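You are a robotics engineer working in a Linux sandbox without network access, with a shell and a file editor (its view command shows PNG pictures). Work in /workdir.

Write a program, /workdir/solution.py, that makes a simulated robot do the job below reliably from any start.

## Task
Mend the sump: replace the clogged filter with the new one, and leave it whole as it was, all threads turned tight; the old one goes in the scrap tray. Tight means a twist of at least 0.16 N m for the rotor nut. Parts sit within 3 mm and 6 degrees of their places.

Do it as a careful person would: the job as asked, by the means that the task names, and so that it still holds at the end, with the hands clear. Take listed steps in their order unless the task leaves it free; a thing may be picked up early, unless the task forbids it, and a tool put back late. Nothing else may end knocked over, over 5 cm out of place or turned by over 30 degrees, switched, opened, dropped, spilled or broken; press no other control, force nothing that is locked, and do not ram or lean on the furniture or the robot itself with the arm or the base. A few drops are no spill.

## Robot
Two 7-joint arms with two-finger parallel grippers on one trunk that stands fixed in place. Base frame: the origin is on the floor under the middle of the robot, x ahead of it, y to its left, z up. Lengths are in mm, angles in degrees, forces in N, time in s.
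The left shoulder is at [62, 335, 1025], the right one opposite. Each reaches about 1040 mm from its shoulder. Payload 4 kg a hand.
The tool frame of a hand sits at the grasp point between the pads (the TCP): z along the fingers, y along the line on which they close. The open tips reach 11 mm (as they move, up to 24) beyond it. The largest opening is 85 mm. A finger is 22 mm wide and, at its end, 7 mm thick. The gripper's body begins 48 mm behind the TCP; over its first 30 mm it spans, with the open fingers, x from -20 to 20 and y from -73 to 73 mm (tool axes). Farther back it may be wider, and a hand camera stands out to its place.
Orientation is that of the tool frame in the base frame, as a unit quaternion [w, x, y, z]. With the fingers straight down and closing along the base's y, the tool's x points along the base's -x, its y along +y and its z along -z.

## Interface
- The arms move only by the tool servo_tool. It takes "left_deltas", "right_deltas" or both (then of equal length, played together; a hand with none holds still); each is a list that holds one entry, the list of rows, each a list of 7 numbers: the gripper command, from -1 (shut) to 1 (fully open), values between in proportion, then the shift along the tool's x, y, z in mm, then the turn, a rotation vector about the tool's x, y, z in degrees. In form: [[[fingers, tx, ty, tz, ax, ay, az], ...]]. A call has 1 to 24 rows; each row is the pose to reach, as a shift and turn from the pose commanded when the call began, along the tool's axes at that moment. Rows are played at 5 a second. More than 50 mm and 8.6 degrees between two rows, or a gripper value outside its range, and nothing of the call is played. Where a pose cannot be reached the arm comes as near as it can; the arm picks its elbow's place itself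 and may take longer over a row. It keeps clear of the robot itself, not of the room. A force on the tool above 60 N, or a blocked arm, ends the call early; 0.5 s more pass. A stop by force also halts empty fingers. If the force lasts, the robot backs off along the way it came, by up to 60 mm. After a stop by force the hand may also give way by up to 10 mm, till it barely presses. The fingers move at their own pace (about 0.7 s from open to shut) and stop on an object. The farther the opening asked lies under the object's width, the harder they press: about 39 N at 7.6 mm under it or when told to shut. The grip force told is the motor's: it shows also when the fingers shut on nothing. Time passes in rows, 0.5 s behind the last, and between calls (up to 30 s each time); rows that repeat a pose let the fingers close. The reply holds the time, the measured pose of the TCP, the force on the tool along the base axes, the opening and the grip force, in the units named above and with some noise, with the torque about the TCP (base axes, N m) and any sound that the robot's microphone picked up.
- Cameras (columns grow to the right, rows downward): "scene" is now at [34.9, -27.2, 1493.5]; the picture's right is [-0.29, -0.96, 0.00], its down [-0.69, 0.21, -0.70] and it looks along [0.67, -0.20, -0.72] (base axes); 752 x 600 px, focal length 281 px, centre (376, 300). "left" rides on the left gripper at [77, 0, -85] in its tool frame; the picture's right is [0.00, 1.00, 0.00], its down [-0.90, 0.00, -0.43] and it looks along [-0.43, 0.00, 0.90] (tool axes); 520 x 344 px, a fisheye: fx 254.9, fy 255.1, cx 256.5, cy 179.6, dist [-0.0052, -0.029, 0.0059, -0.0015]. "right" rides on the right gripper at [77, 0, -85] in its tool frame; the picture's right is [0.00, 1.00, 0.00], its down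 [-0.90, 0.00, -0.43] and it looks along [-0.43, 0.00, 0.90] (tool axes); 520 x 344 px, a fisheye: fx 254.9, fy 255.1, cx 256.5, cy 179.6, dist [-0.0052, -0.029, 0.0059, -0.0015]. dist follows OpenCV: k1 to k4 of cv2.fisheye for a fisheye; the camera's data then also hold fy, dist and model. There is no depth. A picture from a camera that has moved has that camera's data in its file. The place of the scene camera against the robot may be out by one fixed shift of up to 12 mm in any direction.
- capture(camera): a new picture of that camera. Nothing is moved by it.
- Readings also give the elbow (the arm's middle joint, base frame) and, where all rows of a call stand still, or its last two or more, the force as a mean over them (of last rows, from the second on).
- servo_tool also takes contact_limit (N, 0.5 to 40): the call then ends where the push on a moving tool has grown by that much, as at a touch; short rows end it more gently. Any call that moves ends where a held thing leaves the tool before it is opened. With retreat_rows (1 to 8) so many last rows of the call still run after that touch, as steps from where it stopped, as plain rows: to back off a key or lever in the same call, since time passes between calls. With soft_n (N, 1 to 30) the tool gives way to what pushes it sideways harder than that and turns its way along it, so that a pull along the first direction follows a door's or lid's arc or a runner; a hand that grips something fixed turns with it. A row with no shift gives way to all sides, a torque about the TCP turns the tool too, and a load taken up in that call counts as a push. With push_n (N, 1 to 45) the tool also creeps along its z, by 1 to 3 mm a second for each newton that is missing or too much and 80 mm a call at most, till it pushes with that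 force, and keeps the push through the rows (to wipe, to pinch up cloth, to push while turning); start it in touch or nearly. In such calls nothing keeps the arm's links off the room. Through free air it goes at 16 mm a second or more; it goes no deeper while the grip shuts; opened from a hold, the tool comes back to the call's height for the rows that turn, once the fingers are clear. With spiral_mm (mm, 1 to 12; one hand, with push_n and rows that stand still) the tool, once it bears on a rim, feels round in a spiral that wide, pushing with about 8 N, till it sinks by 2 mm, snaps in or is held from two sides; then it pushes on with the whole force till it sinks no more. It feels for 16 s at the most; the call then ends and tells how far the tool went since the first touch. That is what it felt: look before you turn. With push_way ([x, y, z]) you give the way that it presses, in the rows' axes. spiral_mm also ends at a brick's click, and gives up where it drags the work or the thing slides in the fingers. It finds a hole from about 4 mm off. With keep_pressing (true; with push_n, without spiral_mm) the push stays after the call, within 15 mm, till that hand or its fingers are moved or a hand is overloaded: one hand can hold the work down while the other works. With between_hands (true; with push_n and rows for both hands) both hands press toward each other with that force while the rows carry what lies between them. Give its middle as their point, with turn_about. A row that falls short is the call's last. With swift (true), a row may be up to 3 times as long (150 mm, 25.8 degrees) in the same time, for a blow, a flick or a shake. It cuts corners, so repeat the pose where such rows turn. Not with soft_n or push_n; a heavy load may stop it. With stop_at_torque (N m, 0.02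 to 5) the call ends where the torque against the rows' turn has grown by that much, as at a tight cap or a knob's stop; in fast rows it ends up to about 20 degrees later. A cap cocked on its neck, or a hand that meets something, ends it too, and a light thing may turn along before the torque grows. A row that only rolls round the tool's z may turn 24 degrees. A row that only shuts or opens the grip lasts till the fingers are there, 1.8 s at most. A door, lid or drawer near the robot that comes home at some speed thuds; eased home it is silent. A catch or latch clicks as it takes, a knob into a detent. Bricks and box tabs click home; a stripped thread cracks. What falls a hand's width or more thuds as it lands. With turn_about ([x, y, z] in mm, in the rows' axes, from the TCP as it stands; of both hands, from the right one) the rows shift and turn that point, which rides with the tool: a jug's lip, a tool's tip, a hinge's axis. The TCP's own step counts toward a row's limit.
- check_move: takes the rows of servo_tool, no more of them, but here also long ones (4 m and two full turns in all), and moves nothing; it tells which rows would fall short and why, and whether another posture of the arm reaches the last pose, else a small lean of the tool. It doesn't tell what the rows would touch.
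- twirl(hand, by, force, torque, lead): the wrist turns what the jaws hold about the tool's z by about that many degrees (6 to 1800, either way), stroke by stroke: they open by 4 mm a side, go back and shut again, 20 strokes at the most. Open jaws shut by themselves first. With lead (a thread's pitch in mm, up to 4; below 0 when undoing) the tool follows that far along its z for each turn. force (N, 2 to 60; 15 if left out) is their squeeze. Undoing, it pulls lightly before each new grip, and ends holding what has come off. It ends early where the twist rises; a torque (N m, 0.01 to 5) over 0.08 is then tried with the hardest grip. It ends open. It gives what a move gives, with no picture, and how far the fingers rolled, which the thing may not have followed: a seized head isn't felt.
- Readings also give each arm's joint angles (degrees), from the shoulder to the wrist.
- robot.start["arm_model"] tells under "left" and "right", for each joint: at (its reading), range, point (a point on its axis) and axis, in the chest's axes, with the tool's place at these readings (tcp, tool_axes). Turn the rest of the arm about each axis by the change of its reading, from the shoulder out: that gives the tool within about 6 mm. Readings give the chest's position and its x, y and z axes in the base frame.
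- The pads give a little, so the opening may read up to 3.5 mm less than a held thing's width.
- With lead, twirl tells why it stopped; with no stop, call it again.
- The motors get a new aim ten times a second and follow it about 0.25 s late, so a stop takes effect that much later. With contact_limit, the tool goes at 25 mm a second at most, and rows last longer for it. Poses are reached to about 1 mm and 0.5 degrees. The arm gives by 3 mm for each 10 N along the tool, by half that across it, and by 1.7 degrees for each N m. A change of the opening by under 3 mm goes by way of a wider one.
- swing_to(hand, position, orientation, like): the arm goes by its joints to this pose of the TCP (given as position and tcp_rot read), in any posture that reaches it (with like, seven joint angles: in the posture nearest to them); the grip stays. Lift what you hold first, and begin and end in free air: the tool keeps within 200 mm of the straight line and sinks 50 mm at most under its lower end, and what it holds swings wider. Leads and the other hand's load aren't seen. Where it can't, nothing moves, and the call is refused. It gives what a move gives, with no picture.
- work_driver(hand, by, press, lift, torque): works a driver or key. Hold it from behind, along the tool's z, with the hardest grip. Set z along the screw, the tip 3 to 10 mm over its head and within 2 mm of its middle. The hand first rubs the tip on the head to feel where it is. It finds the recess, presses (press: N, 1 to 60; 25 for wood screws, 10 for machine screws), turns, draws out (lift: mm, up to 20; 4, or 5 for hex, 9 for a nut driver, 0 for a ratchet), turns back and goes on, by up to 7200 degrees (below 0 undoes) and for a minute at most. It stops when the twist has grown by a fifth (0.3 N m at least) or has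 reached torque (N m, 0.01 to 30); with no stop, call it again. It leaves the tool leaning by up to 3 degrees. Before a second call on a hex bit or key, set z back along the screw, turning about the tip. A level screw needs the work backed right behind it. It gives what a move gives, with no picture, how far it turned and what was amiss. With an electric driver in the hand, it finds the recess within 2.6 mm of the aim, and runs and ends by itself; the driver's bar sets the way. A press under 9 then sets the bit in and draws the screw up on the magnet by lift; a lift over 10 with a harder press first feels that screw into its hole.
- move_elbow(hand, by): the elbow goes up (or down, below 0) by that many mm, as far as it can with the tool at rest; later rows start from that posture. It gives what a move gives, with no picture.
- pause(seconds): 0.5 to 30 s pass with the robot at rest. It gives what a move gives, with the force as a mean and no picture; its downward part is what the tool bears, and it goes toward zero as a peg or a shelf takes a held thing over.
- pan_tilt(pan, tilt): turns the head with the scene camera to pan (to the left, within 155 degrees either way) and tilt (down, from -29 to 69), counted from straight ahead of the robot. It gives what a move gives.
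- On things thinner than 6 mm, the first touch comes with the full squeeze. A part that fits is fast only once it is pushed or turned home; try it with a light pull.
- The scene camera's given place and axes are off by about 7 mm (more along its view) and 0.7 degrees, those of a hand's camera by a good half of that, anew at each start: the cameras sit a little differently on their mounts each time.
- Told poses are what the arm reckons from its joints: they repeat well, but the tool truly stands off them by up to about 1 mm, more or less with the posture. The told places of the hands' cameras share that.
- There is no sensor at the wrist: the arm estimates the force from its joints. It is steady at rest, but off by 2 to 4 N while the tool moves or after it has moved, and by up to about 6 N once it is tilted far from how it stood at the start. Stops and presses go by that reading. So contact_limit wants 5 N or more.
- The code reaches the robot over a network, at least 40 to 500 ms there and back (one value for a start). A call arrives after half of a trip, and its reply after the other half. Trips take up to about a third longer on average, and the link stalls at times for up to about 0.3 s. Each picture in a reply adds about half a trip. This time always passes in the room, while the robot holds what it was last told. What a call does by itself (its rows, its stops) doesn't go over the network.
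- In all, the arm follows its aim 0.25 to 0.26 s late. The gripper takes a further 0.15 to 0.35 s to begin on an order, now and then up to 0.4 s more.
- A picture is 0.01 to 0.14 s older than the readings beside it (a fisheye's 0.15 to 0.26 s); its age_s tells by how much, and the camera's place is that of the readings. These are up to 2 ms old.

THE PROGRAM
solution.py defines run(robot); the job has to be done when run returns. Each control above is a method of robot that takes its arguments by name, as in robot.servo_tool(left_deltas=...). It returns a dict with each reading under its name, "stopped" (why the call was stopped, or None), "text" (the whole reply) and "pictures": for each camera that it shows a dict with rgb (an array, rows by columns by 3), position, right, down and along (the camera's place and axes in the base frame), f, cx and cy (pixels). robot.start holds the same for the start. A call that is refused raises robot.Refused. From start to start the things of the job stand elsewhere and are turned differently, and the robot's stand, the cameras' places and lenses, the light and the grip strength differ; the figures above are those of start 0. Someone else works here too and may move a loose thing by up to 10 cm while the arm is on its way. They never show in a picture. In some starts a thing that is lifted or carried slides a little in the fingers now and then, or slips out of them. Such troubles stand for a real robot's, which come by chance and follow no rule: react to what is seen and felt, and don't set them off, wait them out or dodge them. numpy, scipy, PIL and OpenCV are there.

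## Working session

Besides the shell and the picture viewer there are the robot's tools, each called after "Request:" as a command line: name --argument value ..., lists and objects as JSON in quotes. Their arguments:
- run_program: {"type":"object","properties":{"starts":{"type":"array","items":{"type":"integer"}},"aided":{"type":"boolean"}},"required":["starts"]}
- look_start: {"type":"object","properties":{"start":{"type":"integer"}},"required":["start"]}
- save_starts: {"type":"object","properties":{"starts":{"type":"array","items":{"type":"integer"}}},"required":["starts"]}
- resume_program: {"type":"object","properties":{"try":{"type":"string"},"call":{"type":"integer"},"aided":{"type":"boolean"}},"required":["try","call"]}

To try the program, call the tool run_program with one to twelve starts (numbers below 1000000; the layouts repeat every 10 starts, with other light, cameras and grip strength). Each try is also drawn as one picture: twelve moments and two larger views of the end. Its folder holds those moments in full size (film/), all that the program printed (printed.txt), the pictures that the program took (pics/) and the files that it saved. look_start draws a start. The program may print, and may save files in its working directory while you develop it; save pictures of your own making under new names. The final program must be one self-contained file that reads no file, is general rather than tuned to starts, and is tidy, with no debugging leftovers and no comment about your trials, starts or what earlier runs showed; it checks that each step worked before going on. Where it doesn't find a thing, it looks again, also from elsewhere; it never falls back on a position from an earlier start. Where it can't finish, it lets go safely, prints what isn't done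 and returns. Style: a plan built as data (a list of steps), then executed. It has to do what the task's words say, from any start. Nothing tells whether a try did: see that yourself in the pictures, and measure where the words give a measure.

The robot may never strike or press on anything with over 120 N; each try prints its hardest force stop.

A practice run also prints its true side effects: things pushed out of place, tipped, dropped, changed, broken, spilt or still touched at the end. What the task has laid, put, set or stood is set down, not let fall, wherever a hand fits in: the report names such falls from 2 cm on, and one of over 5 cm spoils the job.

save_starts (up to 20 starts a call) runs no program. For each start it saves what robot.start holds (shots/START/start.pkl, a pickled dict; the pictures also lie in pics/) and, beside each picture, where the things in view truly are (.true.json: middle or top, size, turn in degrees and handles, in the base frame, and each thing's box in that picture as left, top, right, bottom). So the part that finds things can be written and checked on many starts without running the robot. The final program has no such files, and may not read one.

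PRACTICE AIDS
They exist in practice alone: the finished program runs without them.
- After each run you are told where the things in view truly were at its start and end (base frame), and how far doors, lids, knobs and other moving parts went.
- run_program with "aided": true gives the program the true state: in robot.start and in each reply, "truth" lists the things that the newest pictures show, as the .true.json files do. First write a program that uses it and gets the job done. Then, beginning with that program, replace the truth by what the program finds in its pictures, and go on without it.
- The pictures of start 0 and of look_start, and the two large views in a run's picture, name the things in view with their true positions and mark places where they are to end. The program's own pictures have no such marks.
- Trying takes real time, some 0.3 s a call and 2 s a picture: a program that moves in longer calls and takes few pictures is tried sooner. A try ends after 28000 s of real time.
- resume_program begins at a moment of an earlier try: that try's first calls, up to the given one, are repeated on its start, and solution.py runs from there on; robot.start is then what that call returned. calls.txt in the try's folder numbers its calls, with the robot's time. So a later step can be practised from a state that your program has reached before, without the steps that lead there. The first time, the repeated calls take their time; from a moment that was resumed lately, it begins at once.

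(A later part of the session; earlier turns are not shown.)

```bash
cd /workdir && wc -l src/* && cat mk.sh && cat src/1_geometry.py src/2_models.py
```

```text
  260 src/1_geometry.py
  172 src/2_models.py
  392 src/3_vision.py
  139 src/4_arm.py
  303 src/5_bench.py
  105 src/6_mover.py
  224 src/7_scout.py
  347 src/8_job.py
 1942 total
#!/bin/sh
cd /workdir; cat src/[1-9]_*.py > solution.py; [ "$1" = final ] || cat devtail.py "$@" >> solution.py; python3 -m py_compile solution.py && rm -rf __pycache__; wc -l solution.py
"""Replace the clogged filter of a dishwasher sump.

The sump is taken apart from the top (nut, rotor, basket, strainer), the filters are
exchanged, and it is built up again.  Parts are found by fitting models of their outlines
to the hand camera's pictures.  Lengths are in mm, angles in degrees, forces in N.
"""
import functools
import itertools
import math
from typing import NamedTuple

import cv2
import numpy as np
from scipy.ndimage import maximum_filter1d
from scipy.spatial.transform import Rotation

# ---------------------------------------------------------------- geometry

UP = np.array([0.0, 0.0, 1.0])
FINGERS_DOWN = np.diag([-1.0, 1.0, -1.0])


def rot(x=0.0, y=0.0, z=0.0):
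    return Rotation.from_rotvec([x, y, z], degrees=True).as_matrix()


def rotvec(matrix):
    return Rotation.from_matrix(matrix).as_rotvec(degrees=True)


def unit(v):
    return v / (np.linalg.norm(v, axis=-1, keepdims=True) + 1e-12)


def wrap(angle):
    return (angle + 180.0) % 360.0 - 180.0


def length(v):
    return np.linalg.norm(v, axis=-1)


def bearing(v):
    return np.degrees(np.arctan2(v[..., 1], v[..., 0]))


def angle_between(a, b):
    return np.degrees(np.arccos(np.clip((unit(a) * unit(b)).sum(-1), -1.0, 1.0)))


def twist(R):
    """How much of a rotation is a turn about the z axis."""
    return np.degrees(np.arctan2(R[..., 1, 0] - R[..., 0, 1], R[..., 0, 0] + R[..., 1, 1]))


def swing(a, b):
    """Rotation vector of the shortest turn that takes direction a to direction b."""
    return unit(np.cross(a, b)) * angle_between(a, b)


def ramp(value, zero, one):
    return np.clip((value - zero) / (one - zero), 0.0, 1.0)


class Pose:
    """A place and a rotation, or an array of them."""

    def __init__(self, p=(0.0, 0.0, 0.0), R=np.eye(3)):
        self.p, self.R = np.array(p, float), np.array(R, float)

    @staticmethod
    def stack(poses):
        return Pose([pose.p for pose in poses], [pose.R for pose in poses])

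    def __getitem__(self, index):
        return Pose(self.p[index], self.R[index])

    def __matmul__(self, other):
        return Pose(self.p + (self.R @ other.p[..., None])[..., 0], self.R @ other.R)

    def __call__(self, points):
        shift = self.p[:, None] if self.p.ndim > 1 else self.p
        return np.asarray(points, float) @ np.swapaxes(self.R, -1, -2) + shift

    def inv(self):
        return Pose(-self.R.T @ self.p, self.R.T)

    def shifted(self, v):
        return Pose(self.p + v, self.R)

    def raised(self, dz):
        return self.shifted(np.multiply.outer(dz, UP))

    def backed(self, distance):
        return self.shifted(-distance * self.axis)

    def spun(self, angle):
        """The same pose, turned about its own z axis."""
        return Pose(self.p, self.R @ rot(z=angle))

    def apart(self, other):
        """Distance and angle to another pose."""
        return length(other.p - self.p), length(rotvec(other.R @ self.R.T))

    @property
    def axis(self):
        return self.R[..., 2]

    @property
    def tilt(self):
        return angle_between(self.axis, UP)

    @property
    def yaw(self):
        return bearing(self.R[..., 0])


def circle(radius, z, x=0.0):
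    """Points and tangents along a level circle."""
    a = np.linspace(0, 2 * np.pi, int(12 + 1.3 * radius), endpoint=False)
    return (np.c_[x + radius * np.cos(a), radius * np.sin(a), np.full(len(a), z)],
            np.c_[-np.sin(a), np.cos(a), np.zeros(len(a))])


def segment(a, b):
    """Points and tangents along a straight line."""
    a, b = np.array(a, float), np.array(b, float)
    n = max(1, round(0.9 * math.sqrt(np.linalg.norm(b - a))))
    return a + np.outer((np.arange(n) + 0.5) / n, b - a), np.tile(unit(b - a), (n, 1))


def polygon(corners, z):
    return [segment([*a, z], [*b, z]) for a, b in zip(corners, np.roll(corners, -1, 0))]


def rectangle(x0, x1, y0, y1):
    return np.array([[x0, y0], [x1, y0], [x1, y1], [x0, y1]], float)


class Prism:
    """Convex solid: a counter-clockwise outline between two heights."""

    def __init__(self, corners, z0, z1):
        self.corners, self.z0, self.z1 = np.array(corners, float), z0, z1
        along = unit(np.roll(self.corners, -1, 0) - self.corners)
        self.normals = np.r_[np.c_[along[:, 1], -along[:, 0], 0 * along[:, 0]], [UP, -UP]]
        self.offsets = np.r_[(self.normals[:-2, :2] * self.corners).sum(1), z1, -z0]

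    def gap(self, points):
        return (points @ self.normals.T - self.offsets).max(-1)

    def crosses(self, start, ends):
        """Which straight lines from start to the ends pass through the solid."""
        room = self.offsets - 0.2 - self.normals @ start
        rate = (ends - start) @ self.normals.T
        t = room / np.where(np.abs(rate) < 1e-9, 1e-9, rate)
        enter = np.where(rate <= -1e-9, t, 0.0).max(1)
        return enter < np.where(rate > -1e-9, t, 1.0).min(1)

    def edges(self, eye):
        if self.z1 - self.z0 < 2.5:
            return polygon(self.corners, self.z1 if eye[2] > self.z1 else self.z0)
        return (polygon(self.corners, self.z0) + polygon(self.corners, self.z1)
                + [segment([*c, self.z0], [*c, self.z1]) for c in self.corners])

    def hull(self):
        rims = [e[0] for z in (self.z0, self.z1) for e in polygon(self.corners, z)]
        return np.concatenate(rims + [self.uprights(self.corners)])

    def filling(self, step):
        low, high = np.r_[self.corners.min(0), self.z0], np.r_[self.corners.max(0), self.z1]
        axes = map(np.linspace, low, high, 2 + ((high - low) // step).astype(int))
        grid = np.stack(np.meshgrid(*axes), -1).reshape(-1, 3)
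        return grid[self.gap(grid) < 0.1]

    def uprights(self, corners):
        heights = np.linspace(self.z0, self.z1, 2 + int((self.z1 - self.z0) / 12))
        return np.array([[*c, z] for c in corners for z in heights])


class Cylinder(Prism):
    def __init__(self, radius, z0, z1, x=0.0):
        a = np.linspace(0, 2 * np.pi, 20, endpoint=False)
        super().__init__(np.c_[x + radius * np.cos(a), radius * np.sin(a)], z0, z1)
        self.radius, self.x = radius, x

    def edges(self, eye):
        lines = [circle(self.radius, z, self.x) for z in (self.z0, self.z1)]
        dx, dy = eye[0] - self.x, eye[1]
        if math.hypot(dx, dy) > 1.2 * self.radius:
            half = math.acos(self.radius / math.hypot(dx, dy))
            for a in (math.atan2(dy, dx) - half, math.atan2(dy, dx) + half):
                xy = [self.x + self.radius * math.cos(a), self.radius * math.sin(a)]
                lines.append(segment([*xy, self.z0], [*xy, self.z1]))
        return lines

    def hull(self):
        rims = [circle(self.radius, z, self.x)[0] for z in (self.z0, self.z1)]
        return np.concatenate(rims + [self.uprights(self.corners[::4])])


def box(x0, x1, y0, y1, z0, z1):
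    return Prism(rectangle(x0, x1, y0, y1), z0, z1)


class Shape:
    """A thing's solids, and the edges that a camera sees of it."""

    def __init__(self, solids, colour=None, marks=(), drawn=None, core=(), is_round=False):
        self.solids, self.colour, self.marks, self.is_round = solids, colour, list(marks), is_round
        self.drawn = solids if drawn is None else drawn
        self.hull = np.concatenate([s.hull() for s in solids])
        self.middle = (self.hull.min(0) + self.hull.max(0)) / 2
        self.radius = np.linalg.norm(self.hull - self.middle, axis=1).max()
        self.core = np.array(core if len(core) else [self.middle], float)
        self.sketches = {}

    @functools.lru_cache(None)
    def points(self, step):
        """Points all through the thing, at most a step apart."""
        return np.concatenate([self.hull] + [s.filling(step) for s in self.solids])

    def gap(self, points):
        return np.min([s.gap(points) for s in self.solids], axis=0)

    def hides(self, eye, points):
        return np.any([s.crosses(eye, points) for s in self.solids], axis=0)

    def outline(self, eye):
        """Edge points in view of the eye, their tangents, and which lie on the silhouette.

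        On the silhouette the tangents run counter-clockwise round the thing as the eye sees it.
        """
        lines = self.marks + [e for s in self.drawn for e in s.edges(eye)]
        points, tangents = (np.concatenate(part) for part in zip(*lines))
        seen = ~self.hides(eye, points)
        points, tangents = points[seen], tangents[seen]
        side = 1.5 * unit(np.cross(points - eye, tangents))
        right, left = (~self.hides(eye, eye + 4 * (points + s - eye)) for s in (side, -side))
        return points, np.where(left[:, None], -tangents, tangents), right ^ left

    def sketch(self, direction):
        """A sparse outline, kept for each coarse direction of view."""
        if direction not in self.sketches:
            points, tangents, outer = self.outline(
                self.middle + unit(np.array(direction, float)) * (150 + self.radius))
            pick = np.unique(np.linspace(0, len(points) - 1, 56).astype(int))
            self.sketches[direction] = points[pick], tangents[pick], outer[pick]
        return self.sketches[direction]


def gap_between(a, pose_a, b, pose_b):
    """About how far two shapes are from touching; below 0 where they overlap."""
    rough = length(pose_a(a.middle) - pose_b(b.middle)) - a.radius - b.radius
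    if rough > 30:
        return rough
    relative = pose_a.inv() @ pose_b
    return min(a.gap(relative(b.hull)).min(), b.gap(relative.inv()(a.hull)).min())


# ---------------------------------------------------------------- the hand

PAD_DEPTH = 8.0     # from the finger tips back to where the pads bear


def tip_reach(width):
    """How far the finger tips stand beyond the TCP at this opening."""
    return math.sqrt(57.0 ** 2 - (width / 2 - 5) ** 2) - 32.5


def finger_boxes(width):
    """The fingers in the tool frame, as (x0, x1, y0, y1, z0, z1)."""
    tip, y = tip_reach(width), width / 2
    spans = [(11, y, y + 7, tip - 20, tip), (11, y, y + 11, tip - 38, tip - 20),
             (16, y, y + 31, tip - 56, tip - 38), (20, 0, max(66, y + 31), -80, min(-40, tip - 56))]
    return [(-x, x, *sorted((s * y0, s * y1)), z0, z1) for x, y0, y1, z0, z1 in spans for s in (1, -1)]


@functools.lru_cache(None)
def hand_shape(width):
    """The fingers, the hand camera and the wrist, in the tool frame."""
    return Shape([box(*b) for b in finger_boxes(width)]
                 + [box(40, 98, -22, 22, -130, -72), Cylinder(40, -150, -80), Cylinder(48, -360, -150)])


@functools.lru_cache(None)
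def hand_outline(width):
    """A few points round the front of the hand."""
    points = hand_shape(width).hull
    points = points[points[:, 2] > -200]
    return points[np.unique(np.round(points / 16), axis=0, return_index=True)[1]]


class Grip(NamedTuple):
    pose: Pose              # of the tool, in the frame of the part
    width: float
    lean: float             # from the part's axis
    cost: float = 0.0       # of holding the part less well than it can be held
    askew: Pose = None      # of the open tool, if the part is to turn as the fingers shut

    def taking(self, pose):
        """Where the hand goes to take the part from this pose."""
        return pose @ (self.askew or self.pose)

    def rolled(self, angle):
        """The same grip, taken with the hand leaning toward one of its fingers."""
        tips = Pose((0, 0, tip_reach(self.width)))
        return self._replace(askew=self.pose @ tips @ Pose(R=rot(x=angle)) @ tips.inv(),
                             cost=self.cost + 20 + abs(angle))


def grips_on(width, tip_z, azimuths, leans, x=0.0):
    """Grips across a part's axis whose finger tips end at tip_z; leans over 90 come from below."""
    grips = []
    for azimuth, lean, side in itertools.product(azimuths, leans, (1, -1)):
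        if side > 0 or lean % 180:
            R = rot(z=azimuth) @ rot(y=side * lean) @ FINGERS_DOWN
            dip = PAD_DEPTH * abs(R[2, 2]) + 11 * abs(R[2, 0])
            pads = Pose((x, 0, tip_z + (dip if lean <= 90 else -dip)), R)
            grips.append(Grip(pads.backed(tip_reach(width) - PAD_DEPTH), width, lean))
    return grips


def grips_endwise(z0, z1, tip_x, azimuths):
    """Grips on a part's top and bottom faces whose finger tips end tip_x short of its axis."""
    hands = [Pose((0, 0, (z0 + z1) / 2), rot(z=azimuth) @ rot(y=90) @ FINGERS_DOWN).spun(spin)
             for azimuth in azimuths for spin in (90, -90)]
    return [Grip(hand.backed(tip_reach(z1 - z0) + tip_x), z1 - z0, 90, 30.0) for hand in hands]


# ---------------------------------------------------------------- the things of the job

class Part:
    """A loose thing.  Its frame is at the middle of its foot, with z up as it is built in."""

    def __init__(self, name, shape, rests, seat=(0, 0, 0), entry=0.0, grips=(), exposed=None, token=None):
        self.name, self.shape = name, shape
        self.rests = rests                  # tilts at which it can lie on something level
        self.seat = Pose(seat)              # its place in the frame of the sump
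        self.entry = entry                  # height over that place at which it enters the sump
        self.grips = grips
        self.exposed = exposed or shape     # what can be seen of it when it is built in
        self.token = token                  # a detail that tells it from things of like outline

    def firm_grips(self, most_lean):
        return [grip for grip in self.grips if grip.lean <= most_lean and not grip.cost]


POST_X, WELL_X, FLOOR_Z, PLATE_Z, RIM_Z, STUD_Z = 45.0, -45.0, 50.0, 71.2, 73.0, 139.0
TRAY_FLOOR = 4.0
ROTOR_ARM = np.array([[13, -16.6], [138, -10.7], [138, 10.7], [13, 16.6]])
STRAINER_TAB = box(0, 10, -20, 20, 2.2, 21)
ALL_ROUND = range(0, 360, 15)
FROM_ABOVE, FROM_BELOW = (0, 8, 16, 24, 32, 40, 50, 60, 70, 80, 90), (100, 115, 130, 145, 160, 180)


def filter_part(name, colour):
    shape = Shape([Cylinder(23.6, 0, 46), Cylinder(26, 46, 62.5)], colour, [circle(21, 62.5)],
                  core=[(0, 0, 12), (0, 0, 31), (0, 0, 50)], is_round=True)
    exposed = Shape([Cylinder(26, 46, 62.5)], colour, [circle(21, 62.5)],
                    core=[(23, 0, 62), (-23, 0, 62), (0, 23, 62), (0, -23, 62)], is_round=True)
    grips = (grips_on(52, 47, ALL_ROUND, FROM_ABOVE) + grips_on(48, 30, ALL_ROUND, FROM_BELOW)
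             + grips_endwise(0, 62.5, -2, ALL_ROUND))
    return Part(name, shape, [0, 90, 180], (WELL_X, 0, 6), 44, grips, exposed)


def rotor_grips(offsets, rolls=(0,)):
    """Grips across the rotor at these distances from its middle."""
    grips = []
    for x, roll in itertools.product(offsets, rolls):
        width = 2 * np.interp(abs(x) - 8, ROTOR_ARM[:2, 0], -ROTOR_ARM[:2, 1]) if x else 42
        for grip in grips_on(width, max(4, 2 + abs(roll) / 2), (0, 180), FROM_ABOVE[:6], x):
            grip = grip._replace(cost=0.4 * abs(x))
            grips.append(grip.rolled(roll) if roll else grip)
    return grips


NUT = Part("rotor nut",
           Shape([Cylinder(9, 0, 5.5), Cylinder(15.8, 5.5, 17)], "orange",
                 [circle(4.1, 17), circle(4.1, 0)], core=[(8, 0, 11), (-8, 0, 11)], is_round=True),
           [0, 90, 180], (POST_X, 0, 125), 14,
           grips_on(32, 5, ALL_ROUND, FROM_ABOVE) + grips_on(32, 14, ALL_ROUND, FROM_BELOW)
           + grips_endwise(0, 17, -5, ALL_ROUND))
ROTOR = Part("spray rotor",
             Shape([Cylinder(21, 0, 22), Prism(ROTOR_ARM, 3, 18), Prism(-ROTOR_ARM, 3, 18)], "grey",
                   [circle(6.3, 22)], core=[(x, 0, 12) for x in (-120, -75, -35, 35, 75, 120)]),
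             [0], (POST_X, 0, 102), 37,
             rotor_grips((0, -45, 45, -75, 75, -110, 110), (0, -9, 9, -18, 18)))
ROTOR_END_GRIPS = grips_endwise(3, 19, 85, [0])
NOZZLES = np.array([(s * x, s * y, 19) for x, y in ((45, 3), (72, -3), (99, 3), (126, -3)) for s in (1, -1)])
BASKET = Part("blue basket",
              Shape([Cylinder(17.6, 0, 39.7), Cylinder(27.2, 39.7, 42.5), Cylinder(12.2, 42.5, 61)],
                    "blue", core=[(0, 0, 10), (0, 0, 35), (0, 0, 52)], is_round=True),
              [0, 77, 180], (WELL_X, 0, 32), 38.5,
              grips_on(26, 44, ALL_ROUND, FROM_ABOVE) + grips_on(36, 28, ALL_ROUND, FROM_BELOW)
              + grips_endwise(0, 61, -6, ALL_ROUND),
              Shape([Cylinder(27.2, 39.7, 42.5), Cylinder(12.2, 42.5, 61)], "blue", is_round=True))
STRAINER = Part("flat strainer",
                Shape([box(-96, 96, -60, 60, 0, 2.2), STRAINER_TAB], "grey",
                      [circle(21, 2.2, WELL_X), circle(10.8, 2.2, POST_X)],
                      core=[(x, y, 1) for x in (-80, 0, 80) for y in (-45, 45)]),
                [0], (0, 0, 69), 70,
                grips_on(40, 4, (0, 180), FROM_ABOVE[:4], 5) + grips_on(10, 4, (90, 270), FROM_ABOVE[:6], 5),
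                token=Shape([STRAINER_TAB]))
OLD_FILTER = filter_part("clogged filter", "brown")
NEW_FILTER = filter_part("new filter", "grey")
TRAY = Part("scrap tray",
            Shape([box(-65, 65, -55, 55, 0, TRAY_FLOOR)]
                  + [box(x - 1.5, x + 1.5, -55, 55, 0, 35) for x in (-63.5, 63.5)]
                  + [box(-65, 65, y - 1.5, y + 1.5, 0, 35) for y in (-53.5, 53.5)], "red",
                  drawn=[box(-64, 64, -54, 54, 0, 35)],
                  core=[(x, y, 20) for x in (-45, 45) for y in (-35, 35)]), [0])
LEAFLET = Part("leaflet",
               Shape([box(-210, 210, -148, 148, 0, 2)], "grey",
                     core=[(x, y, 1) for x in (-190, 0, 190) for y in (-138, 138)]), [63])

HOUSING = Shape(
    [box(-100, 100, -64, 64, 0, FLOOR_Z), box(-122, 122, -10, 10, 0, 8),
     box(7, 54, 64, 105, 0, FLOOR_Z), box(-60, -39, 64, 94, 0, 36),
     Cylinder(10, FLOOR_Z, 102, POST_X), Cylinder(6, 102, 125, POST_X), Cylinder(4, 125, STUD_Z, POST_X)]
    + [box(x - 5, x + 5, -64, 64, FLOOR_Z, RIM_Z) for x in (-95, 95)]
    + [box(-100, 100, y - 5, y + 5, FLOOR_Z, RIM_Z) for y in (-59, 59)])
WHOLE_SUMP = Shape(
    [box(-100, 100, -64, 64, 0, PLATE_Z), Cylinder(21, 102, 124, POST_X),
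     Cylinder(15.8, 130.5, 142, POST_X), Cylinder(27.2, 71.7, 74.5, WELL_X),
     Cylinder(12.2, 74.5, 93, WELL_X)],
    marks=[circle(4.1, 142, POST_X)] + polygon(rectangle(-96, 96, -60, 60), PLATE_Z)
    + polygon(rectangle(-100, 100, -64, 64), RIM_Z))
WHOLE_SUMP.drawn = WHOLE_SUMP.solids[1:]
NUT_MIDDLE = NUT.seat((0, 0, 11))
```

```bash
cd /workdir && cat src/3_vision.py
```

```text
# ---------------------------------------------------------------- vision

TABLE_CHROMA = np.array([-0.19, -0.135])       # log(R/G), log(B/G) of the bench top
FREE = (30.0, 30.0, 30.0, 30.0, 30.0, 30.0)    # leeway of a fit: shifts along and turns about x, y, z
LEVEL = (30.0, 30.0, 0.3, 0.0, 0.0, 30.0)


def chroma(rgb):
    logs = np.log(cv2.GaussianBlur(rgb.astype(np.float32), (0, 0), 1.0) + 6)
    return logs[..., [0, 2]] - logs[..., [1]]


def vivid(colours):
    """The colours, with hue counting for more than brightness."""
    mean = colours.mean(-1, keepdims=True)
    return mean * np.float32(0.58) + (colours - mean) * np.float32(1.5)


def colour_cast(rgb):
    """The camera's colour cast, judged by the green bench top."""
    ab = chroma(rgb)
    green = (ab.sum(-1) < -0.2) & (ab.max(-1) < 0.03) & (rgb[..., 1] > 45)
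    return np.median(ab[green], axis=0) - TABLE_CHROMA if green.sum() > 500 else np.zeros(2)


def camera_pose(picture):
    axes = np.array([picture["right"], picture["down"], picture["along"]], float).T
    return Pose(picture["position"], Rotation.from_matrix(axes).as_matrix())


class View:
    """A picture with its camera, and the maps that outlines are scored on."""

    def __init__(self, picture, cast):
        self.rgb = np.asarray(picture["rgb"])
        self.told = self.camera = camera_pose(picture)
        self.focal = np.array([picture["f"], picture.get("fy", picture["f"])])
        self.centre = np.array([picture["cx"], picture["cy"]])
        self.dist = picture.get("dist") if picture.get("model") == "fisheye" else None
        self.chroma = chroma(self.rgb) - np.float32(cast)
        self.smooth = cv2.GaussianBlur(self.rgb.astype(np.float32), (0, 0), 0.7) + 18
        self.tone = vivid(np.log(self.smooth))
        self.usable = np.zeros(self.rgb.shape[:2], np.uint8)
        self.usable[3:-3, 3:-3] = 1
        if self.dist is not None:
            rows, columns = np.indices(self.usable.shape)
            self.usable[np.hypot(columns - self.centre[0], rows - self.centre[1]) > 1.02 * self.focal[0]] = 0
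        self.hand, self.maps = None, {}

    def blank(self, image, points, border):
        """Clear the patch of the image that the points span."""
        hull = cv2.convexHull(self.project(points).round().astype(np.int32))
        cv2.fillConvexPoly(image, hull, 0)
        cv2.polylines(image, [hull], True, 0, 2 * border - 1)

    def mask(self, points, border=2):
        self.blank(self.usable, points, border)
        self.maps = {}

    def mask_fingers(self, width):
        for b in finger_boxes(width):
            corners = self.hand(list(itertools.product(b[0:2], b[2:4], b[4:6])))
            self.mask((corners[:, None] + corners[None]).reshape(-1, 3) / 2)

    def project(self, points):
        q = (points - self.camera.p) @ self.camera.R
        if self.dist is None:
            return q[..., :2] / np.maximum(q[..., 2:], 1.0) * self.focal + self.centre
        r = np.hypot(q[..., 0], q[..., 1]) + 1e-9
        t = np.minimum(np.arctan2(r, q[..., 2]), 1.6)
        return q[..., :2] * (t * self.distortion(t) / r)[..., None] * self.focal + self.centre

    def distortion(self, t):
        t2, k = t * t, self.dist
        return 1 + t2 * (k[0] + t2 * (k[1] + t2 * (k[2] + t2 * k[3])))

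    def ray(self, pixel):
        m = (np.asarray(pixel, float) - self.centre) / self.focal
        if self.dist is not None:
            t = d = np.linalg.norm(m) + 1e-9
            for _ in range(10):
                t = d / self.distortion(t)
            m = m * math.tan(t) / d
        return unit(self.camera.R @ np.r_[m, 1.0])

    def on_level(self, pixel, z):
        ray = self.ray(pixel)
        return self.camera.p + ray * (z - self.camera.p[2]) / min(ray[2], -1e-3)

    def at(self, image, pixels):
        rows, columns = self.usable.shape
        return image[np.clip(pixels[..., 1] + 0.5, 0, rows - 1).astype(np.int32),
                     np.clip(pixels[..., 0] + 0.5, 0, columns - 1).astype(np.int32)]

    def likeness(self, colour):
        """How much each pixel is of that colour, from 0 to 1."""
        if colour not in self.maps:
            a, b = self.chroma[..., 0], self.chroma[..., 1]
            lit = ramp(self.rgb[..., 1], 20, 35)
            self.maps[colour] = np.float32({
                "green": lambda: ramp(a + b, -0.14, -0.22) * ramp(np.maximum(a, b), 0.02, -0.04) * lit,
                "grey": lambda: ramp(np.hypot(a + 0.01, b - 0.05), 0.19, 0.12),
                "orange": lambda: ramp(a, 0.22, 0.36) * ramp(b + 0.3 * a, -0.02, -0.12),
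                "red": lambda: ramp(a, 0.3, 0.5) * ramp(b + 0.3 * a, -0.05, 0.05),
                "blue": lambda: ramp(b - a, 0.24, 0.38) * ramp(b, 0.1, 0.2),
                "brown": lambda: ramp(a - b, 0.1, 0.22) * ramp(a, -0.02, 0.04) * ramp(a, 0.45, 0.3),
            }[colour]())
        return self.maps[colour]

    def blobs(self, colour, least=8):
        """Middles and areas of the patches of a colour, the largest first."""
        mask = np.uint8(self.likeness(colour) > 0.5) & self.usable
        _, _, stats, middles = cv2.connectedComponentsWithStats(mask)
        found = [(m, s[cv2.CC_STAT_AREA]) for m, s in zip(middles[1:], stats[1:])]
        return sorted((f for f in found if f[1] >= least), key=lambda f: -f[1])

    def field(self, colour, blur):
        """Per pixel: the edges' direction (as a doubled angle), the colour's slope, and use."""
        if (colour, blur) not in self.maps:
            gx, gy = (cv2.Sobel(self.tone, cv2.CV_32F, dx, 1 - dx, scale=0.125) for dx in (1, 0))
            xx, yy, xy = (gx * gx).sum(-1), (gy * gy).sum(-1), (gx * gy).sum(-1)
            gain = np.tanh(np.sqrt(xx + yy) / 0.035) / (xx + yy + 1e-4) * self.usable
            edges = cv2.GaussianBlur(np.dstack([(xx - yy) * gain, 2 * xy * gain]), (0, 0), blur)
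            edges *= math.hypot(1, blur / 1.5)
            edges /= np.maximum(1, np.linalg.norm(edges, axis=-1, keepdims=True))
            like = cv2.GaussianBlur(self.likeness(colour), (0, 0), blur)
            slope = [cv2.Sobel(like, cv2.CV_32F, dx, 1 - dx, scale=0.31 * math.hypot(blur, 1))
                     for dx in (1, 0)]
            self.maps[colour, blur] = np.dstack([edges, *slope, np.float32(self.usable)])
        return self.maps[colour, blur]

    def normals(self, points, tangents):
        """Pixels of edge points and their normals; those of a silhouette point outward."""
        pixels = self.project(points)
        t = unit(self.project(points + 0.5 * tangents) - pixels)
        return pixels, np.stack([-t[..., 1], t[..., 0]], -1)

    def nearest_edges(self, pixels, normals, reach):
        """Distance along each normal to the likeliest edge in the picture, and its weight."""
        steps = np.arange(-reach - 1, reach + 1.01, 0.5)
        grid = np.float32(pixels[:, None] + normals[:, None] * steps[:, None])
        tone = cv2.remap(self.smooth, grid[..., 0], grid[..., 1], cv2.INTER_CUBIC)
        tone = vivid(tone / np.maximum(tone.mean(1, keepdims=True), 18))
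        slope = np.linalg.norm(tone[:, 2:] - tone[:, :-2], axis=-1)
        before, here, after, steps = slope[:, :-2], slope[:, 1:-1], slope[:, 2:], steps[2:-2]
        merit = ((here >= before) & (here > after)) * np.minimum(here, 0.12) * np.exp(-(steps / reach) ** 2)
        best = np.arange(len(pixels)), merit.argmax(1)
        bend = np.minimum(before[best] - 2 * here[best] + after[best], -1e-6)
        offset = steps[best[1]] + np.clip(0.25 * (before[best] - after[best]) / bend, -0.25, 0.25)
        return offset, (merit[best] > 0) * ramp(here[best], 0.015, 0.07)


def score_poses(shape, many, views, blur):
    """How well the shape's outline and colour match the views at each of many poses."""
    p, R = many.p, many.R
    total, weight = np.zeros(len(p)), np.zeros(len(p))
    for view in views:
        field, frames = view.field(shape.colour, blur), R
        eye = unit(np.einsum("nij,ni->nj", R, view.camera.p - p) - shape.middle)
        if shape.is_round:
            frames = R @ Rotation.from_rotvec(np.outer(np.arctan2(eye[:, 1], eye[:, 0]), UP)).as_matrix()
            eye = np.c_[np.hypot(eye[:, 0], eye[:, 1]), 0 * eye[:, 0], eye[:, 2]]
        keys, group = np.unique(np.round(eye * (9 if shape.is_round else 3)), axis=0, return_inverse=True)
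        for k, key in enumerate(keys):
            members = np.flatnonzero(group.ravel() == k)
            points, tangents, outer = shape.sketch(tuple(key))
            for some in np.array_split(members, 1 + len(members) // 4000):
                turn = frames[some].transpose(0, 2, 1)
                pixels, normal = view.normals(points @ turn + p[some, None], tangents @ turn)
                c2, s2, gx, gy, use = np.moveaxis(view.at(field, pixels), -1, 0)
                nx, ny = normal[..., 0], normal[..., 1]
                edge = (c2 * (nx * nx - ny * ny) + 2 * s2 * nx * ny) * use
                contrast = -(gx * nx + gy * ny) * use * outer
                total[some] += 0.6 * edge.mean(1) + 0.4 * contrast.sum(1) / max(1, outer.sum())
                weight[some] += use.mean(1)
    return total / np.maximum(weight, 0.5 * weight + 0.3 * len(views))


def colour_share(shape, many, views):
    """At each pose, the share of the shape's core that shows its colour."""
    total, weight = np.zeros(len(many.p)), np.full(len(many.p), 1e-6)
    for view in views:
        like = cv2.dilate(view.likeness(shape.colour), np.ones((5, 5)))
        for some in np.array_split(np.arange(len(total)), 1 + len(total) // 20000):
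            pixels = view.project(many[some](shape.core))
            use = view.at(view.usable, pixels)
            total[some] += (view.at(like, pixels) * use).sum(1)
            weight[some] += use.sum(1)
    return total / weight


def edge_equations(shape, pose, view, reach):
    """Edge points of the shape, their pixel offsets from the picture's edges, and weights.

    Also gives how each offset changes as its point moves.
    """
    points, tangents, _ = shape.outline(pose.inv()(view.camera.p))
    points = pose(points)
    pixels, normals = view.normals(points, tangents @ pose.R.T)
    keep = view.at(view.usable, pixels) > 0
    points, pixels, normals = points[keep], pixels[keep], normals[keep]
    if not len(points):
        return points, np.zeros(0), np.zeros(0), points
    offset, weight = view.nearest_edges(pixels, normals, reach)
    rate = np.stack([((view.project(points + d) - pixels) * normals).sum(1) for d in 0.1 * np.eye(3)], 1)
    return points, offset, weight / (1 + (offset / (0.25 * reach)) ** 2), rate / 0.1


def motion_rates(points, rate, pivot, frame):
    """Change of the offsets with shifts along, and turns about, the frame's axes."""
    return np.c_[rate @ frame, np.radians(np.cross(points - pivot, rate) @ frame)]


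def moved(pose, step, pivot, frame):
    turn = rot(*(frame @ step[3:]))
    return Pose(pivot + turn @ (pose.p - pivot) + frame @ step[:3], turn @ pose.R)


def refine(shape, pose, views, leeway, frame=np.eye(3), pivot=None, reaches=(4, 3, 2.5, 2, 2)):
    """Fit the pose to the pictures' edges, within a leeway about the pivot."""
    pivot = pose(shape.middle) if pivot is None else pivot
    leeway, total, start = np.array(leeway, float), np.zeros(6), pose
    for reach in reaches:
        lhs, rhs = np.eye(6), -total
        for view in views:
            points, offset, weight, rate = edge_equations(shape, pose, view, reach)
            J = motion_rates(points, rate, pivot, frame) * leeway
            lhs, rhs = lhs + J.T @ (J * weight[:, None]), rhs + J.T @ (offset * weight)
        total = total + np.linalg.solve(lhs, rhs)
        pose = moved(start, total * leeway, pivot, frame)
    return pose


def support(shape, pose, views):
    """The share of the shape's edges that the pictures show just where they should be."""
    found, count = 0.0, 0
    for view in views:
        _, offset, weight, _ = edge_equations(shape, pose, view, 4)
        found, count = found + (np.minimum(1, 3 * weight) * ramp(abs(offset), 1.6, 0.8)).sum(), count + len(offset)
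    return found / max(count, 30)


def search(shape, many, views, spread, frame=np.eye(3), pivot=None, seeds=30):
    """Climb from the likeliest of many poses to where the outline matches best.

    spread: size of the first trial steps, along and about the frame's axes.
    pivot: the point of the shape that it is turned about.
    """
    many = many[colour_share(shape, many, views) > 0.55]
    if not len(many.p):
        return []
    many = many[np.argsort(-score_poses(shape, many, views, 4.0))[:seeds]]
    n, trials, random = len(many.p), 24, np.random.default_rng(0)
    pivot = shape.middle if pivot is None else pivot
    for blur, size in ((4.0, 1.0), (4.0, 0.8), (2.5, 0.6), (2.5, 0.4), (1.3, 0.3), (1.3, 0.2), (1.3, 0.12)):
        steps = random.normal(size=(n * trials, 6)) * np.array(spread) * size
        steps *= random.random((n * trials, 6)) < 0.6
        steps[::trials] = 0
        many = many[np.repeat(np.arange(n), trials)]
        R = Rotation.from_rotvec(steps[:, 3:] @ frame.T, degrees=True).as_matrix() @ many.R
        many = Pose(many.p + (many.R - R) @ pivot + steps[:, :3] @ frame.T, R)
        scores = score_poses(shape, many, views, blur).reshape(n, trials)
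        many, scores = many[np.arange(n) * trials + scores.argmax(1)], scores.max(1)
    return [many[i] for i in np.argsort(-scores)[:4]]


def merit(shape, pose, views):
    """How sure a fit is: about 0.4 for clutter, 0.7 or more for a thing in plain view."""
    return (0.6 * support(shape, pose, views) + 0.5 * score_poses(shape, pose[None], views, 1.3)[0]
            - 0.3 * (1 - colour_share(shape, pose[None], views)[0]))


def part_merit(part, pose, views, built_in=False):
    doubt = 0.35 * ramp(support(part.token, pose, views), 0.35, 0.2) if part.token else 0.0
    return merit(part.exposed if built_in else part.shape, pose, views) - doubt


def resting_poses(part, tilt, level, places, step):
    """Poses of a part that lies at this tilt on a level surface, its middle over the places."""
    shape, lean = part.shape, rot(x=tilt)
    lift = level - (shape.hull @ lean.T)[:, 2].min()
    yaws = [0.0] if shape.is_round and tilt in (0, 180) else np.arange(0, 360, step)
    R = np.repeat([rot(z=yaw) @ lean for yaw in yaws], len(places), 0)
    return Pose(np.c_[np.tile(places, (len(yaws), 1)) - (R @ shape.middle)[:, :2], np.full(len(R), lift)], R)


def places_round(centre, radius, step):
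    grid = np.mgrid[-radius:radius + 1:step, -radius:radius + 1:step].reshape(2, -1).T
    return grid[np.linalg.norm(grid, axis=1) <= radius] + np.asarray(centre)[:2]


def find_resting(part, views, level, places, tilts):
    """Likely poses of a part at rest on a level surface, each with its merit."""
    shape, found = part.shape, []
    on_top = np.c_[places, np.full(len(places), level + shape.middle[2])]
    near_colour = np.zeros(len(places), bool)
    for view in views:
        like = cv2.dilate(view.likeness(shape.colour) * view.usable, np.ones((15, 15)))
        near_colour |= view.at(like, view.project(on_top)) > 0.5
    if near_colour.any():
        for tilt in tilts:
            step = np.clip(600.0 / shape.radius, 3.5, 20.0)
            many = resting_poses(part, tilt, level, places[near_colour], step)
            for pose in search(shape, many, views, (4, 4, 0, 0, 0, step / 2)):
                pose = refine(shape, pose, views, LEVEL)
                found.append((part_merit(part, pose, views), pose))
    return found


def best_of(fits):
    return max([(0.0, None), *fits], key=lambda fit: fit[0])


def find_in_hand(part, expected, pads, view):
    """The pose of a held part, which may have slid between the pads."""
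    shape, frame = part.shape, view.hand.R
    slides = Pose.stack([moved(expected, np.array([x, 0, z, 0, turn, 0]), pads, frame)
                         for x in (-8, -4, 0, 4, 8) for z in range(-8, 21, 4) for turn in range(-40, 41, 5)])
    roll = 0 if shape.is_round else 3
    found = search(shape, slides, [view], (2, 0, 2, 0, 3, roll), frame, expected.inv()(pads))
    fits = [refine(shape, pose, [view], (2, 0.1, 2, 0.1, give, roll), frame, pads)
            for pose in [expected] + found for give in (0.1, 2)]
    return max(fits, key=lambda pose: merit(shape, pose, [view])
               - ramp(np.array(expected.apart(pose)), 0, 7) @ [0.07, 0.13])


def turned_like(part, pose, other):
    """Of the poses that look alike, the one that is turned most like the other."""
    turn = twist(pose.R.T @ other.R)
    if part.shape.is_round:
        return pose.spun(turn)
    return pose.spun(180) if part is not STRAINER and abs(turn) > 90 else pose


def nozzle_contrast(rotor, view):
    """How much darker than round about the picture is where an upright rotor has its nozzles."""
    patch = places_round((0, 0), 3, 0.5) @ np.eye(2, 3)
    pixels = view.project(rotor((NOZZLES[:, None] + patch).reshape(-1, 3))).reshape(len(NOZZLES), -1, 2)
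    light = view.at(np.log(view.smooth.mean(-1)), pixels)
    contrast = (np.median(light, axis=1) - light.min(1))[view.at(view.usable, pixels).all(1)]
    return np.median(contrast) if len(contrast) else 0.0


def calibrate(views, sump, correction, reaches):
    """Fit the hand camera's mounting error and the sump's pose to several views at once."""
    leeway = np.array([5, 5, 5, 0.5, 0.5, 0.5, 20, 20, 20, 0, 0, 10.0])
    total = np.r_[correction.p, rotvec(correction.R), np.zeros(6)] / np.maximum(leeway, 1e-9)
    start = sump
    for reach in reaches:
        lhs, rhs = np.eye(12), -total
        for view in views:
            view.camera = view.told @ correction
            points, offset, weight, rate = edge_equations(WHOLE_SUMP, sump, view, reach)
            J = np.c_[-motion_rates(points, rate, view.camera.p, view.told.R),
                      motion_rates(points, rate, sump.p, np.eye(3))] * leeway
            lhs, rhs = lhs + J.T @ (J * weight[:, None]), rhs + J.T @ (offset * weight)
        total = total + np.linalg.solve(lhs, rhs)
        step = total * leeway
        correction, sump = Pose(step[:3], rot(*step[3:6])), moved(start, step[6:], start.p, np.eye(3))
    for view in views:
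        view.camera = view.told @ correction
    return sump, correction


def triangulate(views, pixels, trust=1e3):
    """The point that the pixels show and, with little trust in its place, the camera's shift."""
    rows, values = [np.c_[np.zeros((3, 3)), trust * np.eye(3)]], [np.zeros(3)]
    for view, pixel in zip(views, pixels):
        ray = view.ray(pixel)
        across = np.eye(3) - np.outer(ray, ray)
        rows.append(np.c_[across, -across @ view.camera.R])
        values.append(across @ view.camera.p)
    solution = np.linalg.lstsq(np.vstack(rows), np.concatenate(values), rcond=None)[0]
    return solution[:3], solution[3:]


def sumps_in(views):
    """Rough poses of the sump from two views: a nut-sized orange patch with blue beside it."""
    found = []
    for blobs in itertools.product(*(view.blobs("orange", 12)[:12] for view in views)):
        nut, _ = triangulate(views, [middle for middle, _ in blobs])
        scales = [length(nut - view.camera.p) / view.focal[0] for view in views]
        miss = sum(length(view.project(nut) - b[0]) * s for view, b, s in zip(views, blobs, scales))
        sizes = np.array([2 * math.sqrt(b[1] / math.pi) * s for b, s in zip(blobs, scales)])
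        to_nut = [nut - view.on_level(middle, nut[2] - 55) for view in views for middle, _ in view.blobs("blue", 12)]
        to_nut = [v for v in to_nut if abs(length(v[:2]) - (POST_X - WELL_X)) < 35]
        if miss < 40 and abs(sizes - 31).max() < 10 and to_nut:
            R = rot(z=bearing(to_nut[0]))
            found.append((abs(sizes - 31).sum() + 0.2 * miss, Pose(nut - R @ NUT_MIDDLE, R)))
    return [pose for _, pose in sorted(found, key=lambda f: f[0])]
```

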